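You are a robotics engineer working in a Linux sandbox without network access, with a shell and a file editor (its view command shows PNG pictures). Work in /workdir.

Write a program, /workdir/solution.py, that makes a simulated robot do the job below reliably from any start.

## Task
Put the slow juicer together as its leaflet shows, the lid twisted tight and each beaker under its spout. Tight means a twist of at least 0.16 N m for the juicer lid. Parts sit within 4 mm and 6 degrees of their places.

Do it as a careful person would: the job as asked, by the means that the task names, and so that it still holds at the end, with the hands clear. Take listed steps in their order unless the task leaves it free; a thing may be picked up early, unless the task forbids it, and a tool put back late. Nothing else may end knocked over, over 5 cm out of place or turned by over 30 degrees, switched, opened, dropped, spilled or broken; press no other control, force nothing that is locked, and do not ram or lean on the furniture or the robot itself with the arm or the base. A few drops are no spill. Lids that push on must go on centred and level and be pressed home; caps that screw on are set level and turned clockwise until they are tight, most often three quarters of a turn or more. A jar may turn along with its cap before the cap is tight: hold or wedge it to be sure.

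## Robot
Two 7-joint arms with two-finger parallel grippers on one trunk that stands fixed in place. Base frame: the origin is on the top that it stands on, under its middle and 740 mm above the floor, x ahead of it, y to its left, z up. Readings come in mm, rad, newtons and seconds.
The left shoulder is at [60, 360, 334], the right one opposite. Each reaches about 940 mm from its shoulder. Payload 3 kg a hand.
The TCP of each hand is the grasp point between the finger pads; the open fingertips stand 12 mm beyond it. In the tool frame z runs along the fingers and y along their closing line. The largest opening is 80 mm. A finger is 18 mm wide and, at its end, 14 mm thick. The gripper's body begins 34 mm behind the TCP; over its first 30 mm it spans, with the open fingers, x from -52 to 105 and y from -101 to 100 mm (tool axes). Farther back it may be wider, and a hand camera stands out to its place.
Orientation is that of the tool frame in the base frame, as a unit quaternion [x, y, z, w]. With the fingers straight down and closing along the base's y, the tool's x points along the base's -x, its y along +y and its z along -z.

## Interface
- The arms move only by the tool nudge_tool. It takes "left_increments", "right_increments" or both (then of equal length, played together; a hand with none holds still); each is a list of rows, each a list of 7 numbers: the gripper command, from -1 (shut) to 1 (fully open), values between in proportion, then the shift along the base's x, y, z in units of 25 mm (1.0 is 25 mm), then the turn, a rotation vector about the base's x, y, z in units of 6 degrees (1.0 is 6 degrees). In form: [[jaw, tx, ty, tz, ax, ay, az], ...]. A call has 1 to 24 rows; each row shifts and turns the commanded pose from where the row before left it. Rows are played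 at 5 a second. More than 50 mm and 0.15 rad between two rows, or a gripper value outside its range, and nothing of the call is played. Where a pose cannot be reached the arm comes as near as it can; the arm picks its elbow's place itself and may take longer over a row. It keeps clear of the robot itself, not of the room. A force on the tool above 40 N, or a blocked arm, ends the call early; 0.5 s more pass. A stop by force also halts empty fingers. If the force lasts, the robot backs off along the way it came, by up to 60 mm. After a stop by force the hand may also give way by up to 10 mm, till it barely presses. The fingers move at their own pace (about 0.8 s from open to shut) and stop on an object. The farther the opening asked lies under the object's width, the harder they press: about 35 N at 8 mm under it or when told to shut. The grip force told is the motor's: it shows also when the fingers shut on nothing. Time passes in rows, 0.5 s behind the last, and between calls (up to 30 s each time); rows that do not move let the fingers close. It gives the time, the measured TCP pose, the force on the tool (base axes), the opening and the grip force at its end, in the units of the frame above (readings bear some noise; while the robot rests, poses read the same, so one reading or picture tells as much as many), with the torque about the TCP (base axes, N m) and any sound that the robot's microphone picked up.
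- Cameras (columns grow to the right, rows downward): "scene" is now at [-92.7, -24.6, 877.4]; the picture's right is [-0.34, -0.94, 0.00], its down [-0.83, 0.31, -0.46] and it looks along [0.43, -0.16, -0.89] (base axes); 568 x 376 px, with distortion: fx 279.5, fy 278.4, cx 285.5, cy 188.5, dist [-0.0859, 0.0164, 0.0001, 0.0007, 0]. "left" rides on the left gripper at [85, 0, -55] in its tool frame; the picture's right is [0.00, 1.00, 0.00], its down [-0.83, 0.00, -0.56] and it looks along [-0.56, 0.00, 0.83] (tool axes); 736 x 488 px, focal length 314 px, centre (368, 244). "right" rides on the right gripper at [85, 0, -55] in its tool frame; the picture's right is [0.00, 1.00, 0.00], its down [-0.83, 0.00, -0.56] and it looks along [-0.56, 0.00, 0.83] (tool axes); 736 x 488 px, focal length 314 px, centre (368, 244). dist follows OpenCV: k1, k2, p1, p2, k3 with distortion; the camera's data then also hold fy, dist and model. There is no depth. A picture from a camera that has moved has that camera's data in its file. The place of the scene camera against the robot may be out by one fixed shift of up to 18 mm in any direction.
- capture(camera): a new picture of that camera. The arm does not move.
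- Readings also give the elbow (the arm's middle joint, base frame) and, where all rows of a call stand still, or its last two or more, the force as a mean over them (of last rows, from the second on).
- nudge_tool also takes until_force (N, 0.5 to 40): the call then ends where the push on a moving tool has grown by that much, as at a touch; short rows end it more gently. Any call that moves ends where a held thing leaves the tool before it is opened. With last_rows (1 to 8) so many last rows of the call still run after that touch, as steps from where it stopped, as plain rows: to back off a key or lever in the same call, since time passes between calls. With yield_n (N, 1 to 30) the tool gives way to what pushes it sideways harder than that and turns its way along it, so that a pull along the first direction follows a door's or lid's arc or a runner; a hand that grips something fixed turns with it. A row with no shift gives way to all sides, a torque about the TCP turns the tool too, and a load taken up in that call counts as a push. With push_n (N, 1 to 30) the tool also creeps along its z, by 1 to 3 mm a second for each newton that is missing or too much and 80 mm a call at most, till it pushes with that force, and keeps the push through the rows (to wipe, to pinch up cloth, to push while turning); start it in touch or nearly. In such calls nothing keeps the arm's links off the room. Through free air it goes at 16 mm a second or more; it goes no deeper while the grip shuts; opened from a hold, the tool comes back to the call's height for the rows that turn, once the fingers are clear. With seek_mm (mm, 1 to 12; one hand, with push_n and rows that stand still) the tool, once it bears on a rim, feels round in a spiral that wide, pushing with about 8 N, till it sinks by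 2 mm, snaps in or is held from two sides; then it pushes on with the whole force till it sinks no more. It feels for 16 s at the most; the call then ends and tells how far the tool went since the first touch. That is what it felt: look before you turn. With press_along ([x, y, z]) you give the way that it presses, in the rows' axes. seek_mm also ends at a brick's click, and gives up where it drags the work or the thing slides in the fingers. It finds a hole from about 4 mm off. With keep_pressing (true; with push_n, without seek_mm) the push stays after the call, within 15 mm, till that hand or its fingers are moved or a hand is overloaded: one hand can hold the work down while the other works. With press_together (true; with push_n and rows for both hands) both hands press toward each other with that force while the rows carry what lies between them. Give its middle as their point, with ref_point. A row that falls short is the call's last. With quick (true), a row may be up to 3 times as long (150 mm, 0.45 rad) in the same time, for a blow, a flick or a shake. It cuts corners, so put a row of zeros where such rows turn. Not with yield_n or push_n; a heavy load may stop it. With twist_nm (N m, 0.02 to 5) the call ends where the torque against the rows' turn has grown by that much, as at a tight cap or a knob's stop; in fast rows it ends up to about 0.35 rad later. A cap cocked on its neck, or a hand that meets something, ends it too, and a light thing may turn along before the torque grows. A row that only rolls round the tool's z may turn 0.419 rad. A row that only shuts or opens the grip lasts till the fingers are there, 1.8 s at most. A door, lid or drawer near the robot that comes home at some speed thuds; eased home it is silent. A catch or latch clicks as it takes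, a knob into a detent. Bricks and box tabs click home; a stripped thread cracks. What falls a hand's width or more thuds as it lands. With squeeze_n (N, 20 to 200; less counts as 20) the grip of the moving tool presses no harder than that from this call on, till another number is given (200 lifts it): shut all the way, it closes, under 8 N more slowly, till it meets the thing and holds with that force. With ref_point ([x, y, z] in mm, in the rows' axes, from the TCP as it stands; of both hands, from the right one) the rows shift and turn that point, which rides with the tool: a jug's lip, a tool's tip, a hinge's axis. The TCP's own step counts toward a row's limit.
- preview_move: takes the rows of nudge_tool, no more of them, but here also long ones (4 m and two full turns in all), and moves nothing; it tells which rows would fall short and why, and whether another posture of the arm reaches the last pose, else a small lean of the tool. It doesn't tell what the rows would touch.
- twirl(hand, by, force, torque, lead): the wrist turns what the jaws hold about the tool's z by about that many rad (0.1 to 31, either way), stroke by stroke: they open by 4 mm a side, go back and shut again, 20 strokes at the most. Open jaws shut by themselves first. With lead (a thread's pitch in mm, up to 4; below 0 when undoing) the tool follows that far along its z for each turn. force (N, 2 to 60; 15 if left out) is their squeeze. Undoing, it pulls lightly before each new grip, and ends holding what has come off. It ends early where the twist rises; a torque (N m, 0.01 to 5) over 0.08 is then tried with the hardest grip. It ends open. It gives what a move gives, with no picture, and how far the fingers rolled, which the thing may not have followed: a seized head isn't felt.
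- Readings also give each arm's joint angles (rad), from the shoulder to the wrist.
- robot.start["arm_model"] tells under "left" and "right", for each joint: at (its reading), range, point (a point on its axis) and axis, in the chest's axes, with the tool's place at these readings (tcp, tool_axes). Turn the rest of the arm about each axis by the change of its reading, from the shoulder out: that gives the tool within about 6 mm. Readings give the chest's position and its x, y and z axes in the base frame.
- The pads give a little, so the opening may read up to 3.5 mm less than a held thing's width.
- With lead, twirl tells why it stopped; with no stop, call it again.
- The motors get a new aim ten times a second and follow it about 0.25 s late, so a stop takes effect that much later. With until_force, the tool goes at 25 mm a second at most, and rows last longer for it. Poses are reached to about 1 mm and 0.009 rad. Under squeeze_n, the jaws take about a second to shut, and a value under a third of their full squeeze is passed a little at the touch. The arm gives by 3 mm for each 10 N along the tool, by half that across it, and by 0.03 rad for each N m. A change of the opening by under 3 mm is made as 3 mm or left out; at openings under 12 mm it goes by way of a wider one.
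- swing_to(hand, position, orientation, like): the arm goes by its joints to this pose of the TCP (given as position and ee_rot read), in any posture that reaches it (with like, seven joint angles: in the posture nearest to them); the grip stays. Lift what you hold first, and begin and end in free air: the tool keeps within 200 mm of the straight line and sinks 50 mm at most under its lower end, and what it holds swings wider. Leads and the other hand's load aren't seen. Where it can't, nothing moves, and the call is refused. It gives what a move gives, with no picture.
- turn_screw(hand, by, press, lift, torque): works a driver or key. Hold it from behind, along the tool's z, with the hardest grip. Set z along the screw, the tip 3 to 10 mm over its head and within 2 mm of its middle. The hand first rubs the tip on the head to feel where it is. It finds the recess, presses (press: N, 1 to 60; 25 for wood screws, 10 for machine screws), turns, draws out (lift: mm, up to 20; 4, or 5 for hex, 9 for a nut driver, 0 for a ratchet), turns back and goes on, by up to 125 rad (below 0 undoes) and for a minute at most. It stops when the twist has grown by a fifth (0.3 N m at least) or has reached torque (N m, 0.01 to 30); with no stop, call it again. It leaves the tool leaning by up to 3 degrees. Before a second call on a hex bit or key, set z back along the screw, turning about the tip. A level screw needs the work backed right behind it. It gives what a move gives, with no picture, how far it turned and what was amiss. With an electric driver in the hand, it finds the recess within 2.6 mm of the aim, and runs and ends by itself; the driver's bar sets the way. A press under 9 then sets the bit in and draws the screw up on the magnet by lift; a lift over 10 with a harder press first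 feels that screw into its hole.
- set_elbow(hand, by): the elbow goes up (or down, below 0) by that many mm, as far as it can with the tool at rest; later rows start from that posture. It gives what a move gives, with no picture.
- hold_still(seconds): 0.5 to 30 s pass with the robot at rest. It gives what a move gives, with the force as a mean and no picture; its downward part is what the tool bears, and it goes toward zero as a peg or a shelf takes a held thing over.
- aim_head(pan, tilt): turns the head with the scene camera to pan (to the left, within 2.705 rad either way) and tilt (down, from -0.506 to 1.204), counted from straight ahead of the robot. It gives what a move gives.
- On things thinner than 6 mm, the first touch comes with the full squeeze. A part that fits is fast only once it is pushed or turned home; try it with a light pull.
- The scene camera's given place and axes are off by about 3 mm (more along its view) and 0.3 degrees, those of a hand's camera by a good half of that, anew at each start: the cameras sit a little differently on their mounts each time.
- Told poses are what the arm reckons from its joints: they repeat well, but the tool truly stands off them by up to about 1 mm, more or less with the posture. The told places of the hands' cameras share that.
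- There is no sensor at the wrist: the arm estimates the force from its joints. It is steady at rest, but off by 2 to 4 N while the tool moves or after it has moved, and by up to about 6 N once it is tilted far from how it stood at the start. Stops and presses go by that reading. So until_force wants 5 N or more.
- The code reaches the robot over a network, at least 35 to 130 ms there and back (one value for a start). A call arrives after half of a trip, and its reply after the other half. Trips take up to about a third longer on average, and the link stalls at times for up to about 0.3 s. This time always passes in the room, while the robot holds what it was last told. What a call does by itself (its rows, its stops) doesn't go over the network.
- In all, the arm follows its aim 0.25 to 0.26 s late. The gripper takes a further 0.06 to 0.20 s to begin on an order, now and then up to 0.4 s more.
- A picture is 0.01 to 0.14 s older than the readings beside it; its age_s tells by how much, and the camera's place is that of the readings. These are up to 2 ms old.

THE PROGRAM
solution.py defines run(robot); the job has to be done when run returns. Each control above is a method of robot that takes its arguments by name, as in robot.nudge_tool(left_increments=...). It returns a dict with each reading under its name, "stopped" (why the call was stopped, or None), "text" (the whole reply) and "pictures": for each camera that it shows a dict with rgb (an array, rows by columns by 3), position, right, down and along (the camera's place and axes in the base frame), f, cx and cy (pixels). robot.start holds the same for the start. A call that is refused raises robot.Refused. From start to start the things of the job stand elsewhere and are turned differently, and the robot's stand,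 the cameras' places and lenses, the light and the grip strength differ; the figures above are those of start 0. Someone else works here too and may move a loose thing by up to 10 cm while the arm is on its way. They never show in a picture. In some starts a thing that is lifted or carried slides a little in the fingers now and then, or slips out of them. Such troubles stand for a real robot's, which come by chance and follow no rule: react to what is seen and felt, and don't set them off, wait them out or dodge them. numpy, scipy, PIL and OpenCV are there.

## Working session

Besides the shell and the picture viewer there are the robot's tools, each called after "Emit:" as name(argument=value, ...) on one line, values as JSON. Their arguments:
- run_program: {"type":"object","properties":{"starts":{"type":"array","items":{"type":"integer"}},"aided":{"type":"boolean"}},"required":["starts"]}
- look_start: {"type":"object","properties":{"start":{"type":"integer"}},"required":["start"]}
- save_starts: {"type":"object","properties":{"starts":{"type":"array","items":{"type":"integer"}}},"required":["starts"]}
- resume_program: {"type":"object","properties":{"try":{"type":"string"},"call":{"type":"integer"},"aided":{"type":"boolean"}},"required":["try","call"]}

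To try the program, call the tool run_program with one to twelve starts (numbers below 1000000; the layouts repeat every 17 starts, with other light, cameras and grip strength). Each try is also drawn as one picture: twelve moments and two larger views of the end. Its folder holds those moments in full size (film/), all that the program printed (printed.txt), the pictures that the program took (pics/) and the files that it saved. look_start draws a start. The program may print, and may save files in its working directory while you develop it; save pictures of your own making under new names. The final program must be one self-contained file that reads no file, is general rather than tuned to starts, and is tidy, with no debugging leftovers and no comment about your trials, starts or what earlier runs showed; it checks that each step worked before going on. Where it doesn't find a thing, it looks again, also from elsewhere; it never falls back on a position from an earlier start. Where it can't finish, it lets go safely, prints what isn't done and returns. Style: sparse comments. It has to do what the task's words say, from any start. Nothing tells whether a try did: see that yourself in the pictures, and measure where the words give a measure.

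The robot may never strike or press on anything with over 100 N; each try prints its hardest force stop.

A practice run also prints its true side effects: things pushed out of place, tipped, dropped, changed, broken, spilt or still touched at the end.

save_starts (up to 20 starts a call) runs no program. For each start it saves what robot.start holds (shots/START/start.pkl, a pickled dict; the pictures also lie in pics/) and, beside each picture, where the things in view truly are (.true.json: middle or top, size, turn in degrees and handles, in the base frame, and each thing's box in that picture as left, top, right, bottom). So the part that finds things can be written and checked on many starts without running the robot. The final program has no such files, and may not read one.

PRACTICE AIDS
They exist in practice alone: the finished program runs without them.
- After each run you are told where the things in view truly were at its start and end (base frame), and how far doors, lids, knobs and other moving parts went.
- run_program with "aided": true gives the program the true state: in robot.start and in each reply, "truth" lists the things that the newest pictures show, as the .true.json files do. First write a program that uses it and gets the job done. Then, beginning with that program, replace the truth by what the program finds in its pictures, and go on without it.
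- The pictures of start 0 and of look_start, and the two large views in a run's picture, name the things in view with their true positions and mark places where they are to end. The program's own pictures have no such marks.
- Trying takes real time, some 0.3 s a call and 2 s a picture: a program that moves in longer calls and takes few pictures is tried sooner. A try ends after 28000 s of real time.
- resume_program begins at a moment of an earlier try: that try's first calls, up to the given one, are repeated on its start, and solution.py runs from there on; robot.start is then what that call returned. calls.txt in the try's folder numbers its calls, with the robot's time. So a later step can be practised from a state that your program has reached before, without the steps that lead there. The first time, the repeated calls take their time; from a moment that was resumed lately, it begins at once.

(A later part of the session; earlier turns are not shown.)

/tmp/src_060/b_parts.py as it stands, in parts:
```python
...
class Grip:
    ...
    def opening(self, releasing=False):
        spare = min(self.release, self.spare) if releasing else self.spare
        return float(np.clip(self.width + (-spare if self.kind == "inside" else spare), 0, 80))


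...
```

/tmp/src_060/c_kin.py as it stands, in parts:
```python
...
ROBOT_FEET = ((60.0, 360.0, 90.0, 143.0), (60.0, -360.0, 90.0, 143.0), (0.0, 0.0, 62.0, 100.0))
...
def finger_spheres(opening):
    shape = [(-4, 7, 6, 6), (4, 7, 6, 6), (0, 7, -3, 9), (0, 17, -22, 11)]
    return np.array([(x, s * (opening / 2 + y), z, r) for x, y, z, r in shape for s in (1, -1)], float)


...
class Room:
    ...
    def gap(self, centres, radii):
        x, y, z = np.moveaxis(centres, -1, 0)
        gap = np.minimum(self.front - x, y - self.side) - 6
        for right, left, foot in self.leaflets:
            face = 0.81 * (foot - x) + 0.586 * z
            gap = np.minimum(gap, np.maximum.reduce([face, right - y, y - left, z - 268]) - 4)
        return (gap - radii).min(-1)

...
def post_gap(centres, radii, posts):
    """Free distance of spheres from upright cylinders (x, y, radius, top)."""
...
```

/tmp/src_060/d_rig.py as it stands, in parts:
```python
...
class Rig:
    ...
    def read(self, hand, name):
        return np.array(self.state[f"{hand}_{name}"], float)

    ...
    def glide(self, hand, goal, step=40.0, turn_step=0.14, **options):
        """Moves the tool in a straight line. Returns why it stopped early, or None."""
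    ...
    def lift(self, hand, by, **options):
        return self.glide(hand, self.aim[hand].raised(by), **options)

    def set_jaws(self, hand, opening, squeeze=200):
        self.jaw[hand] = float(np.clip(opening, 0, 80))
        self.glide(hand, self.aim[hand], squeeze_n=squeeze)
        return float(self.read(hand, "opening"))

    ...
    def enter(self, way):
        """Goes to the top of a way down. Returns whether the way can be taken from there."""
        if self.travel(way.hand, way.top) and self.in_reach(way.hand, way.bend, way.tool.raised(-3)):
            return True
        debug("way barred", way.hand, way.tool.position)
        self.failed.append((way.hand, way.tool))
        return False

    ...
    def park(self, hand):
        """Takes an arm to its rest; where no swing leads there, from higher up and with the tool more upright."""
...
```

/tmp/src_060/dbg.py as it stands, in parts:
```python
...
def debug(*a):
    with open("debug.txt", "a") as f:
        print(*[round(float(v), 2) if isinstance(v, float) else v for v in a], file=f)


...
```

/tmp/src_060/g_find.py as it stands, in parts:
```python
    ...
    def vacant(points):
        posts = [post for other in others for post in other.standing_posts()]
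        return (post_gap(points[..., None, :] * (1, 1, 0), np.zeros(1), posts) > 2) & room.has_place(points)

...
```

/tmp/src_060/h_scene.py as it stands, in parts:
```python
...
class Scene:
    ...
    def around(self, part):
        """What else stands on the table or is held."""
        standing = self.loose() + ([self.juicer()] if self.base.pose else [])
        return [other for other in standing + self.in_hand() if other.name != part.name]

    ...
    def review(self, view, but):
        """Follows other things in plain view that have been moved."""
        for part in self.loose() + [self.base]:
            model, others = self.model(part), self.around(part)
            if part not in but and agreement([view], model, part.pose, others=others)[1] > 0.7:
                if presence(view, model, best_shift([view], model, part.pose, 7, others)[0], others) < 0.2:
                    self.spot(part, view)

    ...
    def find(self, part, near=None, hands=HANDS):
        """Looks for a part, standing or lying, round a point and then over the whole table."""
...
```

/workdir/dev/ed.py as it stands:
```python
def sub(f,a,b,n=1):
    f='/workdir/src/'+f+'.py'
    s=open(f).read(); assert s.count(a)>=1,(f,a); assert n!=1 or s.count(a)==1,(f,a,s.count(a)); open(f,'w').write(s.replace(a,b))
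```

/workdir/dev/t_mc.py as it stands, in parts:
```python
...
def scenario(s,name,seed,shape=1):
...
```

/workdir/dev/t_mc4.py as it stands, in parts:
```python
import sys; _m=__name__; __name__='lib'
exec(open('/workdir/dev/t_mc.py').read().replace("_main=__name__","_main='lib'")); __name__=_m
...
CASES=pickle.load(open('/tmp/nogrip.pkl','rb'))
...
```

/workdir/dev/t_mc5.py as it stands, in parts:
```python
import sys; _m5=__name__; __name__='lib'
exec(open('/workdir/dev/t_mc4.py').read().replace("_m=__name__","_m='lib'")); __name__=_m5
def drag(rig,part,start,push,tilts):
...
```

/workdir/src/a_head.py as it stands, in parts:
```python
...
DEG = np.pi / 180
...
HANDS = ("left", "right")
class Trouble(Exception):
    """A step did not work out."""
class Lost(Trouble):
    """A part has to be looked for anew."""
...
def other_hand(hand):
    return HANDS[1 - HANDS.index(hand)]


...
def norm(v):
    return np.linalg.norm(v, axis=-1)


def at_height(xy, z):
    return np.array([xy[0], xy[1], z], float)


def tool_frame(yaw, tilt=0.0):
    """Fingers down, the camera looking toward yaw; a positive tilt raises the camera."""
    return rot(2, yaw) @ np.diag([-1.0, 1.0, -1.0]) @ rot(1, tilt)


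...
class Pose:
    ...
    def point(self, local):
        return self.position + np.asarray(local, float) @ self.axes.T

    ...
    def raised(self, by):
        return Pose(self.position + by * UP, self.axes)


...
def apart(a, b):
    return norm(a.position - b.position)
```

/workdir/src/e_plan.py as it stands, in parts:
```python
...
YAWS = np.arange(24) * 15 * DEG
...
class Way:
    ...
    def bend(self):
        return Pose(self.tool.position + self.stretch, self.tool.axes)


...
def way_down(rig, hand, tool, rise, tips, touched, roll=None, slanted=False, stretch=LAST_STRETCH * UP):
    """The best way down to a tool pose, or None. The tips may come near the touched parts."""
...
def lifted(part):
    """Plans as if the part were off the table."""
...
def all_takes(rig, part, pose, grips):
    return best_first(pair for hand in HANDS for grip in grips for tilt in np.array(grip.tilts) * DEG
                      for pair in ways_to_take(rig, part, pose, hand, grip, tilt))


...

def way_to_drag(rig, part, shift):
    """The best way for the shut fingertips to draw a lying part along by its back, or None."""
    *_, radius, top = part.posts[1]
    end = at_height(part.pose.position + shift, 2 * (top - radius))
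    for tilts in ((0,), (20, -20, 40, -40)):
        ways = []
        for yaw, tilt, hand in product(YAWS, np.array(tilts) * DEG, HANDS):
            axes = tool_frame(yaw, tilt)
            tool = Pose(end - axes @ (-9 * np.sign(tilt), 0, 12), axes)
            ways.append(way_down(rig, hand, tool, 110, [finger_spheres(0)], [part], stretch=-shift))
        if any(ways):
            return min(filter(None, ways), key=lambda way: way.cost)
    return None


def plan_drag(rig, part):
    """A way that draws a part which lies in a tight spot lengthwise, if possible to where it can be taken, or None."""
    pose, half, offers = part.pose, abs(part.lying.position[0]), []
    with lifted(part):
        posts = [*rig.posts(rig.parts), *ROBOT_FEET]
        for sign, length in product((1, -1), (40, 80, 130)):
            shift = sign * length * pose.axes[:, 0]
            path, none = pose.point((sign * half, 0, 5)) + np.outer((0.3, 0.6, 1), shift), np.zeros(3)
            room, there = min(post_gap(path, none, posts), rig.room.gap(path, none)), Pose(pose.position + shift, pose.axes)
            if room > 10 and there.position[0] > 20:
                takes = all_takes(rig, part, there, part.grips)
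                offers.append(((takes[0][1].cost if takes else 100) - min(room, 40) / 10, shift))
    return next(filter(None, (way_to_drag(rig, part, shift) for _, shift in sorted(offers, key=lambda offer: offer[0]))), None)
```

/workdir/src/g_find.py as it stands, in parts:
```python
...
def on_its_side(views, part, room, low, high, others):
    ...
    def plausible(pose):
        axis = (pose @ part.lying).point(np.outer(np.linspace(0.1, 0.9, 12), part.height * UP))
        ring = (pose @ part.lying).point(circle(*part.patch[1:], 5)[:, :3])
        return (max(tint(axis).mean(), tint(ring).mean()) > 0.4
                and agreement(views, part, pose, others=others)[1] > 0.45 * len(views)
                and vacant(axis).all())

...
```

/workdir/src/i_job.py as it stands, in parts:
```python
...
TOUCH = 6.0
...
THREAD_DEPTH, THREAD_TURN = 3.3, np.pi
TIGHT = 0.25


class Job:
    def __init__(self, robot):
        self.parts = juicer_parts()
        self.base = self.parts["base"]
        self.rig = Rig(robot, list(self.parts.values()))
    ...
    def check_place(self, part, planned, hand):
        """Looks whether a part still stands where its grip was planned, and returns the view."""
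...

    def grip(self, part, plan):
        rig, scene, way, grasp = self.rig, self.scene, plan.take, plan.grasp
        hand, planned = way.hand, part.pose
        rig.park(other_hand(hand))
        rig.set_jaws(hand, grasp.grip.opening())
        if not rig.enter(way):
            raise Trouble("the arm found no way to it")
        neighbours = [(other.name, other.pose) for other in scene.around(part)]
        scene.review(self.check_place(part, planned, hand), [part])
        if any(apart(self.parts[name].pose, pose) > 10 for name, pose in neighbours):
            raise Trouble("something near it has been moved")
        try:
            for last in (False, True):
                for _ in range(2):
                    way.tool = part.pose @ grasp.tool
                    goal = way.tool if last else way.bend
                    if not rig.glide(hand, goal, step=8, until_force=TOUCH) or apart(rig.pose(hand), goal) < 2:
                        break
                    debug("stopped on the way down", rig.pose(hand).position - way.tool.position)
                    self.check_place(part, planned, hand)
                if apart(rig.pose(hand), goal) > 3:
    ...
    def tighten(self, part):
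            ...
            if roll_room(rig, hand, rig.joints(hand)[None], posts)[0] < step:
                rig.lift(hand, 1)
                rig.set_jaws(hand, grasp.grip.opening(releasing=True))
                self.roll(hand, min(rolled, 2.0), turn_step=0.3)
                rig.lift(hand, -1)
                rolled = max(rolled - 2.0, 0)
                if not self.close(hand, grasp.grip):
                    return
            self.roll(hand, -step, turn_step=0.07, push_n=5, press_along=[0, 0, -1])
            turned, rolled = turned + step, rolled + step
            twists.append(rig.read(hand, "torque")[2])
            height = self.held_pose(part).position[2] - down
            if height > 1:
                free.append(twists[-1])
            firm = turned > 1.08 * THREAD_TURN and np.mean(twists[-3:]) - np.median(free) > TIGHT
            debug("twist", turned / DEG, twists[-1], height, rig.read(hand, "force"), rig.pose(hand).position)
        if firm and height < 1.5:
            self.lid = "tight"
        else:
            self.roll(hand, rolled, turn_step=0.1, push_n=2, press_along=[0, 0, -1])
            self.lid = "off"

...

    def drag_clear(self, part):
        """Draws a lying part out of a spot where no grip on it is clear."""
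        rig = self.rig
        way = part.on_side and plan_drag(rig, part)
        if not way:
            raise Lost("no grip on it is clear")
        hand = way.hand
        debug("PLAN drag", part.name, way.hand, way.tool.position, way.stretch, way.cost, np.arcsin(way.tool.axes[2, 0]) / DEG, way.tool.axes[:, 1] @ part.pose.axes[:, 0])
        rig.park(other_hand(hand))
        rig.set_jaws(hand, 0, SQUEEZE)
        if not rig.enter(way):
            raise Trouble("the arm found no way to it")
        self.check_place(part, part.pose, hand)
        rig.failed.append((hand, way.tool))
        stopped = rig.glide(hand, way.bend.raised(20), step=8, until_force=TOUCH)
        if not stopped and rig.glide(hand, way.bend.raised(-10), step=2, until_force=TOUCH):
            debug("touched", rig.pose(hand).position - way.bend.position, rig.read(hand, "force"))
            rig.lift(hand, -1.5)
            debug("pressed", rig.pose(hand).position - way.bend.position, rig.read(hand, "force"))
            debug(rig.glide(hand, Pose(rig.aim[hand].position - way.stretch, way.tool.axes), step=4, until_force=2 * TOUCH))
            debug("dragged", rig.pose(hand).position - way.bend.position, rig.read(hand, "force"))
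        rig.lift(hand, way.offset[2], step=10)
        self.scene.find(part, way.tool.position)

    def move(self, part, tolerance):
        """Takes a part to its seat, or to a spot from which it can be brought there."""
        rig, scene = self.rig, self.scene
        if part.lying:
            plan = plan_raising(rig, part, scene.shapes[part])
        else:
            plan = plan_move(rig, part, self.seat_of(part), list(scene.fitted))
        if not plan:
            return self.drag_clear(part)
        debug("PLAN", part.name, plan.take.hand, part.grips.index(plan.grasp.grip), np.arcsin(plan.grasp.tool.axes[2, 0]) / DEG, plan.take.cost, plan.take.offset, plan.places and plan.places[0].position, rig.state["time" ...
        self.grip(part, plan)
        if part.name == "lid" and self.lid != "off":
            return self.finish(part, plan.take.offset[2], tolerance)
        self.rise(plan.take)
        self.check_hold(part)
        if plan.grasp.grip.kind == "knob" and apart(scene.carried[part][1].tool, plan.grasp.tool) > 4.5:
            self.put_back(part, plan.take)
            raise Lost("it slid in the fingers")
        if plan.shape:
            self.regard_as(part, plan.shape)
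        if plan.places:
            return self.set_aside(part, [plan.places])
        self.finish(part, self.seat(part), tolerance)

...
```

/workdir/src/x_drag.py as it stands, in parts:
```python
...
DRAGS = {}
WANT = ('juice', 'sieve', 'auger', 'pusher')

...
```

```bash
cd /workdir && export OMP_NUM_THREADS=1 && cat > /tmp/e.py <<'EOF'
exec(open('/workdir/dev/ed.py').read())
sub('g_find','''                and vacant(axis).all())''','''                and vacant(pose.point([(x, y, 0) for x, y, *_ in part.posts])).all())''')
s=open('/workdir/src/e_plan.py').read()
s=s[:s.index('def way_to_drag')]+'''def way_to_drag(rig, part, shift):
    """The best way for the shut fingertips to draw a lying part along by its back, or None."""
    trailing = part.posts[0 if shift @ part.pose.axes[:, 0] > 0 else -1]
    for (x, y, radius, top), tilts in product((trailing, part.posts[1]), ((0,), (20, -20, 40, -40))):
        ways, end = [], part.pose.point((x, y, 2 * (top - radius + 2))) + shift
        for yaw, tilt, hand in product(YAWS, np.array(tilts) * DEG, HANDS):
            axes = tool_frame(yaw, tilt)
            tool = Pose(end - axes @ (-9 * np.sign(tilt), 0, 12), axes)
            ways.append(way_down(rig, hand, tool, 110, [finger_spheres(0)], [part], stretch=-shift))
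        if any(ways):
            return min(filter(None, ways), key=lambda way: way.cost)
    return None


def plan_drag(rig, part):
    """A way that draws a part which lies in a tight spot lengthwise, if possible to where it can be taken, or None."""
    pose, half, offers = part.pose, abs(part.lying.position[0]), []
    with lifted(part):
        posts = [*rig.posts(rig.parts), *ROBOT_FEET]
        for sign, length in product((1, -1), (45, 85, 130)):
            shift = sign * length * pose.axes[:, 0]
            path, none = pose.point((sign * half, 0, 5)) + np.outer((0.3, 0.6, 1), shift), np.zeros(3)
            room, there = min(post_gap(path, none, posts), rig.room.gap(path, none)), Pose(pose.position + shift, pose.axes)
            if room > 10 and there.position[0] > 20:
                takes = all_takes(rig, part, there, part.grips)
                offers.append(((takes[0][1].cost if takes else 100) - min(room, 40) / 10, shift))
        shifts = [shift for _, shift in sorted(offers, key=lambda offer: offer[0])]
    return next(filter(None, (way_to_drag(rig, part, shift) for shift in shifts)), None)
'''
open('/workdir/src/e_plan.py','w').write(s)
s=open('/workdir/src/i_job.py').read()
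a,b=s.index('        stopped = rig.glide(hand, way.bend.raised(20)'),s.index('        rig.lift(hand, way.offset[2], step=10)')
s=s[:a]+'''        rig.glide(hand, way.bend.raised(22), step=8, until_force=TOUCH)
        rig.glide(hand, way.bend.raised(-12), step=2, until_force=TOUCH)
        debug("touched", rig.pose(hand).position - way.bend.position, rig.read(hand, "force"))
        for share in np.linspace(0, 1, int(norm(way.stretch) / 15) + 1)[1:]:
            height = rig.pose(hand).position[2]
            if not -11 < height - way.tool.position[2] < 18:
                break
            goal = Pose(at_height(way.bend.position - share * way.stretch, height), way.tool.axes)
            debug(rig.glide(hand, goal, step=4, push_n=TOUCH, press_along=[0, 0, -1], until_force=2 * TOUCH))
            debug("dragged", rig.pose(hand).position - way.bend.position, rig.read(hand, "force"))
'''+s[b:]
open('/workdir/src/i_job.py','w').write(s)
EOF
python /tmp/e.py && sed -i "s/WANT = ('juice', 'sieve', 'auger', 'pusher')/WANT = ('sieve', 'auger', 'pusher', 'pulp')/" src/x_drag.py && ./b.sh x_drag
```

```text
built
```

Emit:
run_program(starts=[1,3], aided=true)

```text
start 1: the program ran to its end; ended at 724 s after 404 calls; force stops 0; side effects: none; picture: runs/062_start1/film.png
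truly, at the start (base frame, mm): juicer base middle [336.0, 35.0, 67.0], turned -177.0 degrees; juice beaker middle [460.0, 499.0, 38.0], turned -50.0 degrees; foam strainer middle [264.0, 245.0, 12.0], turned 75.0 degrees; pulp beaker middle [215.0, 583.0, 40.0], turned -58.0 degrees; shaft seal middle [123.0, 174.0, 5.0], turned -101.0 degrees; pusher middle [385.0, -345.0, 41.0], turned -126.0 degrees; sieve cone middle [256.0, -202.0, 35.0], turned 150.0 degrees; auger middle [292.0, -328.0, 37.0], turned 6.0 degrees; juicing bowl middle [405.0, 254.0, 25.0], turned -85.0 degrees; hopper middle [526.0, -326.0, 18.0], turned -26.0 degrees; juicer lid middle [502.0, -180.0, 46.0], turned -92.0 degrees; juicer leaflet middle [625.0, 322.0, 133.0], turned -88.0 degrees
truly, at the end (base frame, mm): juicer base middle [336.0, 35.0, 67.0], turned -177.0 degrees; juice beaker middle [460.0, 499.0, 38.0], turned -50.0 degrees; foam strainer middle [264.0, 245.0, 12.0], turned 75.0 degrees; pulp beaker middle [352.0, -350.0, 28.0], turned -136.0 degrees; shaft seal middle [123.0, 174.0, 5.0], turned -101.0 degrees; wiper cage middle [201.0, 439.0, 29.0], turned -106.0 degrees; pusher middle [230.0, -126.0, 22.0], turned -82.0 degrees; sieve cone middle [377.0, -176.0, 35.0], turned -19.0 degrees; auger middle [89.0, -163.0, 26.0], turned -170.0 degrees; juicing bowl middle [405.0, 254.0, 25.0], turned -85.0 degrees; hopper middle [526.0, -326.0, 18.0], turned -26.0 degrees; juicer lid middle [502.0, -180.0, 46.0], turned -92.0 degrees
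sieve: toppled by the harness
auger: toppled by the harness
pusher: toppled by the harness
pulp: toppled by the harness

start 3: the program ran to its end; ended at 618 s after 369 calls; force stops 0; side effects: none; picture: runs/062_start3/film.png
truly, at the start (base frame, mm): juicer base middle [220.0, -98.0, 67.0], turned 175.0 degrees; juice beaker middle [133.0, 184.0, 38.0], turned -74.0 degrees; foam strainer middle [221.0, 432.0, 12.0], turned 141.0 degrees; pulp beaker middle [352.0, 330.0, 40.0], turned 91.0 degrees; shaft seal middle [182.0, 73.0, 5.0], turned 82.0 degrees; wiper cage middle [287.0, 230.0, 29.0], turned -90.0 degrees; pusher middle [384.0, -299.0, 41.0], turned -43.0 degrees; sieve cone middle [491.0, -486.0, 35.0], turned 59.0 degrees; auger middle [195.0, -393.0, 37.0], turned -59.0 degrees; juicing bowl middle [437.0, 167.0, 25.0], turned -87.0 degrees; hopper middle [314.0, -484.0, 18.0], turned 147.0 degrees; juicer lid middle [566.0, -187.0, 46.0], turned -130.0 degrees; juicer leaflet middle [629.0, 173.0, 133.0], turned -91.0 degrees
truly, at the end (base frame, mm): juicer base middle [220.0, -98.0, 67.0], turned 175.0 degrees; juice beaker middle [133.0, 184.0, 38.0], turned -74.0 degrees; foam strainer middle [221.0, 432.0, 12.0], turned 141.0 degrees; pulp beaker middle [333.0, -256.0, 29.0], turned 116.0 degrees; shaft seal middle [182.0, 73.0, 5.0], turned 82.0 degrees; wiper cage middle [287.0, 230.0, 29.0], turned -90.0 degrees; pusher middle [310.0, 63.0, 22.0], turned 143.0 degrees; sieve cone middle [456.0, -25.0, 38.0], turned -109.0 degrees; auger middle [195.0, -393.0, 37.0], turned -59.0 degrees; juicing bowl middle [437.0, 177.0, 25.0], turned -92.0 degrees; hopper middle [314.0, -484.0, 18.0], turned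 147.0 degrees; juicer lid middle [566.0, -187.0, 46.0], turned -130.0 degrees
sieve: toppled by the harness
auger: toppled by the harness
pusher: toppled by the harness
pulp: toppled by the harness
```

```bash
cd /workdir && for s in 1 3; do echo == $s; grep -E "TOPPLED|PLAN drag|touched|pressed|dragged|DRAGGED|TROUBLE|STOP|FAILED|^stop|^was|refus|swing" runs/062_start$s/debug.txt | cut -c1-160; done
```

```text
== 1
TOPPLED sieve 21 45 [([221.0, -161.0, 35.0], 0)]
TOPPLED sieve 24 45 [([364.0, -132.0, 35.0], 0)]
TOPPLED sieve 27 55 [([567.0, -77.0, 35.0], 0)]
TOPPLED sieve 30 55 [([377.0, -176.0, 35.0], 0)]
TROUBLE sieve toppled by the harness
TOPPLED auger 35 70 [([44.0, -170.0, 26.0], 83)]
TROUBLE auger toppled by the harness
PLAN drag auger left [  56.3 -196.4   70.9] [-24.9  37.5  -0. ] 2.97 -20.0 -0.9
touched [ 0.5 -0.2 -3.2] [-0.7  1.3  1.3]
dragged [  7.5 -12.7  -5.7] [-1.6  2.8  4.9]
dragged [ 15.9 -24.6  -5.6] [-2.3  2.4  5.6]
dragged [ 25.6 -37.5  -8. ] [-1.   2.5  3.9]
DRAGGED auger [  43.8 -170.4   -0. ] [ 26.5 -37.9  -0. ] -15.62
PLAN drag auger left [  62.5 -182.3   62.5] [ 13.8 -42.8   0. ] 6.57 -40.0 -0.74
touched [-0.4 -0.5  0.7] [-0.6  0.3  1.1]
dragged [-3.9 15.1 -4.8] [ 0.  -1.1  0.7]
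dragged [-8.9 28.  -6.8] [-0.9 -2.7  5.1]
dragged [-13.9  42.8 -11.9] [-0.1  0.4 -0.2]
DRAGGED auger [  70.3 -208.3   -0. ] [18.3 45.4 -0. ] -9.0
TOPPLED pusher 46 70 [([220.0, -131.0, 23.0], 83)]
TROUBLE pusher toppled by the harness
PLAN drag pusher left [ 244.4 -125.    61.4] [-43.7 -10.5  -0. ] 0.92 0.0 -0.03
touched [  0.1  -0.2 -11.7] [ 1.   2.1 -0.3]
DRAGGED pusher [ 220.4 -130.8   -0. ] [ 2.4  4.1 -0. ] -1.61
PLAN drag pusher left [ 247.  -121.6   61.4] [-44.   -9.3  -0. ] 0.92 0.0 -0.98
touched [ -0.2  -0.3 -11.2] [-0.9 -0.2  0.9]
DRAGGED pusher [ 222.8 -126.7   -0. ] [ 7.4  1.  -0. ] -1.07
TOPPLED pulp 57 70 [([256.0, -262.0, 29.0], 88)]
TROUBLE pulp toppled by the harness
PLAN drag pulp left [ 301.  -307.6   70.6] [-59.4  60.8  -0. ] 1.29 0.0 -0.87
touched [-0.9 -0.3  0.1] [0.2 0.1 3.2]
dragged [ 11.6 -11.2  -1.1] [0.3 2.1 7.3]
dragged [ 24.6 -24.8  -1.2] [0.  0.5 4.2]
dragged [ 35.7 -36.7  -1.2] [-0.3  0.6  6.9]
dragged [ 46.9 -48.5  -1.1] [0.8 2.4 6.2]
dragged [ 59.6 -61.1  -1.1] [-2.   2.3  6.5]
DRAGGED pulp [ 255.6 -261.1    0. ] [ 67.7 -54.6  -0. ] -0.5
PLAN drag pulp left [ 340.6 -333.7   70.6] [-31.2  32.5   0. ] 1.23 0.0 -1.0
touched [-0.3 -0.8 -1.2] [2.1 0.4 1.4]
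dragged [ 14.9 -15.8  -1.4] [-1.6  3.5  7.8]
dragged [ 31.6 -32.6  -1.3] [-1.6  0.6  4.5]
DRAGGED pulp [ 323.3 -315.7   -0. ] [ 29.5 -33.5   0. ] 0.41
== 3
TOPPLED sieve 21 45 [([388.0, -55.0, 39.0], 7)]
TOPPLED sieve 29 45 [([407.0, 52.0, 38.0], 77)]
TROUBLE sieve toppled by the harness
PLAN drag sieve left [384.4  70.7  97.9] [ 33.4 -30.2  -0. ] 0.52 0.0 -0.21
touched [ 0.7 -0.6  4.1] [0.2 1.2 0.4]
dragged [-17.1  14.3   3.9] [ 2.8 -0.7  4.6]
dragged [-32.4  29.8   3.7] [ 1.6 -0.8  6.9]
DRAGGED sieve [405.1  51.9   0. ] [-27.7  33.7  -0. ] -11.21
PLAN drag sieve right [444.9  -5.   81.6] [-77.6 104.3   0. ] 0.7 0.0 -0.12
touched [0.3 0.1 4. ] [ 0.  -0.4  2.6]
dragged [  9.3 -12.4   3.7] [-1.2  2.1  6.7]
dragged [ 19.5 -26.9   3.3] [-1.6  1.1  5.4]
dragged [ 28.8 -39.2   3. ] [0.  0.6 3.5]
dragged [ 38.9 -51.1   2.7] [-2.8  3.2  6.7]
dragged [ 48.4 -65.8   2.7] [-1.3  2.   5.8]
dragged [ 58.8 -78.3   2.4] [-2.   1.9  6.2]
dragged [ 68.  -90.9   2.2] [-0.8  1.3  4.8]
dragged [  77.6 -104.5    1.9] [-1.4  1.8  4.6]
DRAGGED sieve [377.4  85.6  -0. ] [  78.4 -109.7    0. ] -6.51
TROUBLE auger toppled by the harness
TOPPLED pusher 42 70 [([304.0, 61.0, 23.0], 83)]
TROUBLE pusher toppled by the harness
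PLAN drag pusher left [279.2  54.5  61.4] [43.2 12.5 -0. ] 0.71 0.0 0.96
touched [ 0.4 -0.  -7.7] [0.9 1.9 0.4]
dragged [-22.5  -5.6 -14.8] [ 0.1  1.8 -0.7]
DRAGGED pusher [302.9  61.4  -0. ] [-35.9  -9.9   0. ] -0.51
PLAN drag pusher left [290.7  58.2  50.9] [-43.3 -12.1   0. ] 0.75 0.0 0.7
touched [-0.1 -0.4  0.4] [-1.1  1.2  0.4]
dragged [22.5  5.8  0.5] [-0.9  0.5  7.2]
dragged [42.9 11.8  0.3] [-0.3 -0.5  6.7]
DRAGGED pusher [267.   51.5  -0. ] [42.5 11.9  0. ] -0.21
TOPPLED pulp 53 70 [([417.0, -238.0, 29.0], 88)]
TROUBLE pulp toppled by the harness
PLAN drag pulp left [ 309.8 -266.6   70.6] [125.7  33.   -0. ] 1.11 0.0 0.87
touched [ 0.1 -0.7  1. ] [0.1 1.8 1.8]
dragged [-14.4  -3.9   0.2] [1.9 2.2 4.8]
dragged [-32.2  -8.1  -1.2] [1.3 0.3 4.3]
dragged [-46.2 -12.6  -1.3] [1.8 2.1 6.8]
dragged [-63.1 -16.6  -1.3] [0.9 1.3 8.4]
dragged [-78.7 -20.2  -1.2] [2.7 0.9 4.4]
dragged [-94.4 -24.5  -1.3] [0.7 2.1 3.4]
dragged [-109.8  -29.4   -1.3] [1.7 1.9 6.6]
dragged [-125.8  -32.8   -1. ] [1.8 2.6 5.5]
DRAGGED pulp [ 416.2 -238.7   -0. ] [-127.5  -25.9    0. ] 0.53
PLAN drag pulp left [ 312.8 -257.9   67.8] [-43.4 -11.8   0. ] 1.11 0.0 -0.5
touched [ 0.  -0.4 -0.1] [-1.4  1.8  0.8]
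dragged [13.6  3.2 -0.8] [-1.6  2.   5.7]
dragged [29.7  7.7 -0.7] [-2.7  0.5  5.4]
dragged [42.6 11.7 -0.6] [-0.5 -0.2  7.2]
DRAGGED pulp [ 288.6 -264.5   -0. ] [43.5  7.7  0. ] -0.17
```

```bash
cd /workdir && export OMP_NUM_THREADS=1 && cat > /tmp/e.py <<'EOF'
exec(open('/workdir/dev/ed.py').read())
sub('i_job','''    def grip(self, part, plan):
        rig, scene, way, grasp = self.rig, self.scene, plan.take, plan.grasp
        hand, planned = way.hand, part.pose
        rig.park(other_hand(hand))
        rig.set_jaws(hand, grasp.grip.opening())
        if not rig.enter(way):
            raise Trouble("the arm found no way to it")
        neighbours = [(other.name, other.pose) for other in scene.around(part)]
        scene.review(self.check_place(part, planned, hand), [part])
        if any(apart(self.parts[name].pose, pose) > 10 for name, pose in neighbours):
            raise Trouble("something near it has been moved")
        try:
''','''    def approach(self, part, way, opening):
        """Brings a hand over a part, and looks whether it and its neighbours are still in their places."""
        rig, scene = self.rig, self.scene
        rig.park(other_hand(way.hand))
        rig.set_jaws(way.hand, opening)
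        if not rig.enter(way):
            raise Trouble("the arm found no way to it")
        neighbours = [(other.name, other.pose) for other in scene.around(part)]
        scene.review(self.check_place(part, part.pose, way.hand), [part])
        if any(apart(self.parts[name].pose, pose) > 10 for name, pose in neighbours):
            raise Trouble("something near it has been moved")

    def grip(self, part, plan):
        rig, scene, way, grasp = self.rig, self.scene, plan.take, plan.grasp
        hand, planned = way.hand, part.pose
        self.approach(part, way, grasp.grip.opening())
        try:
''')
s=open('/workdir/src/i_job.py').read()
a,b=s.index('    def drag_clear'),s.index('    def move(')
s=s[:a]+'''    def drag_clear(self, part):
        """Draws a lying part out of a spot where no grip on it is clear."""
        rig = self.rig
        way = part.on_side and plan_drag(rig, part)
        if not way:
            raise Lost("no grip on it is clear")
        debug("PLAN drag", part.name, way.hand, way.tool.position, way.stretch, way.cost, np.arcsin(way.tool.axes[2, 0]) / DEG)
        self.approach(part, way, 0)
        rig.failed.append((way.hand, way.tool))
        for height, step in ((22, 8), (-20, 2)):
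            rig.glide(way.hand, way.bend.raised(height), step=step, until_force=TOUCH)
        for share in np.linspace(1, 0, int(norm(way.stretch) / 15) + 1)[1:]:
            height = rig.pose(way.hand).position[2] - way.tool.position[2]
            debug("dragged", rig.pose(way.hand).position - way.bend.position, rig.read(way.hand, "force"))
            goal = Pose(way.tool.position + share * way.stretch, way.tool.axes).raised(height)
            if abs(height) > 18 or rig.glide(way.hand, goal, step=4, until_force=2 * TOUCH, **pressing(TOUCH)):
                break
        rig.lift(way.hand, way.offset[2], step=10)
        self.scene.find(part, way.tool.position)

'''+s[b:]
s=s.replace('push_n=5, press_along=[0, 0, -1])','**pressing(5))').replace('push_n=2, press_along=[0, 0, -1])','**pressing(2))')
s=s.replace('''TIGHT = 0.25

''','''TIGHT = 0.25


def pressing(force):
    return {"push_n": force, "press_along": [0, 0, -1]}

''')
open('/workdir/src/i_job.py','w').write(s)
EOF
python /tmp/e.py && ./b.sh && cat > dev/t_mc3.py <<'EOF'
import sys; _m5=__name__; __name__='lib'
exec(open('/workdir/dev/t_mc4.py').read().replace("_m=__name__","_m='lib'")); __name__=_m5
for s,name,seed in CASES[int(sys.argv[1])::2]:
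    rig,parts,part,g=scenario(s,name,seed,1)
    t=time.time(); w=plan_drag(rig,part)
    print(name,s,seed,part.pose.position[:2],w and (w.hand,w.stretch,round(float(w.cost),1),round(np.degrees(np.arcsin(w.tool.axes[2,0])))),'%.0fs'%(time.time()-t),flush=True)
EOF
(python dev/t_mc3.py 0 > /tmp/o0 2>&1 &  python dev/t_mc3.py 1 > /tmp/o1 2>&1; wait); sort /tmp/o0 /tmp/o1
```

```text
built
auger 0 0 [ 280. -233.] None 10s
auger 11 0 [ 163. -264.] None 1s
auger 12 1 [ 304. -274.] ('left', array([-16.,  84.,  -0.]), 4.3, -20) 4s
auger 15 2 [ 302. -139.] ('left', array([ -54., -118.,   -0.]), 4.4, 0) 4s
auger 16 1 [332. -88.] ('right', array([  48., -121.,    0.]), 3.3, 40) 3s
auger 4 2 [ 365. -222.] ('left', array([111., -68.,   0.]), 3.2, 0) 3s
auger 5 2 [520. 236.] ('left', array([  35., -125.,    0.]), 0.6, 0) 1s
juice 1 1 [310. 151.] ('right', array([112.,  66.,   0.]), 3.0, 0) 2s
juice 11 0 [230.  32.] ('left', array([-48., -70.,  -0.]), 1.7, 0) 3s
juice 11 2 [205. -49.] ('left', array([-129.,  -14.,    0.]), 2.5, 0) 2s
juice 12 2 [546. 298.] ('left', array([52., 67., -0.]), 2.8, 0) 1s
juice 13 0 [202. -99.] ('left', array([-73., -44.,  -0.]), 1.8, 0) 3s
juice 14 1 [331. 229.] ('right', array([77., 36., -0.]), 1.0, 0) 3s
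juice 14 2 [484.  38.] ('left', array([ 14., 129.,  -0.]), 1.9, 20) 3s
juice 16 1 [304. 213.] ('right', array([ 31., -79.,   0.]), 1.1, 0) 4s
juice 2 0 [523. 136.] ('left', array([ 5., 45., -0.]), 0.7, 0) 0s
juice 4 1 [516. 332.] ('left', array([16., 42., -0.]), 0.4, 0) 1s
juice 5 0 [170. 233.] ('right', array([-121.,  -48.,   -0.]), 4.0, -40) 3s
juice 5 1 [363. 298.] ('right', array([ 40., -20.,   0.]), 1.3, 0) 1s
juice 6 2 [ 578. -174.] ('right', array([-44.,   9.,  -0.]), 1.3, 40) 1s
juice 9 1 [462. 372.] ('left', array([45., -6., -0.]), 0.4, 0) 1s
pulp 13 0 [ 34. -79.] None 0s
pulp 15 2 [ 333. -117.] ('left', array([ 55., 118.,  -0.]), 3.4, 0) 2s
pulp 2 0 [326. 229.] ('right', array([ -64., -113.,    0.]), 2.4, 0) 4s
pulp 5 0 [153. 487.] ('left', array([-122.,   44.,    0.]), 3.5, 40) 3s
pulp 5 2 [111. 240.] ('right', array([85.,  5.,  0.]), 4.9, -40) 1s
pulp 6 2 [ 157. -291.] ('left', array([  62., -114.,   -0.]), 3.6, -40) 2s
pulp 9 2 [185. 468.] ('left', array([ 91., -93.,  -0.]), 2.6, 40) 2s
pusher 13 0 [  94. -165.] ('left', array([-73., -44.,  -0.]), 2.6, -20) 4s
pusher 2 1 [ 203. -278.] ('left', array([-92.,  92.,   0.]), 1.5, -40) 4s
pusher 3 0 [ 208. -246.] ('left', array([-36., -28.,  -0.]), 3.5, 40) 2s
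sieve 0 0 [ 166. -257.] ('left', array([-44.,   8.,   0.]), 2.6, -40) 1s
sieve 10 0 [ 224. -250.] ('left', array([-40., -21.,   0.]), 2.1, 0) 1s
sieve 11 0 [ 205. -279.] None 0s
sieve 11 2 [ 193. -284.] None 6s
sieve 13 2 [ 256. -317.] None 9s
sieve 15 0 [ 301. -295.] ('left', array([73., 44.,  0.]), 2.3, 0) 1s
sieve 15 1 [ 282. -329.] ('left', array([44., 10.,  0.]), 1.2, 0) 1s
sieve 7 2 [ 260. -332.] ('left', array([59., 61., -0.]), 2.8, -20) 1s
```

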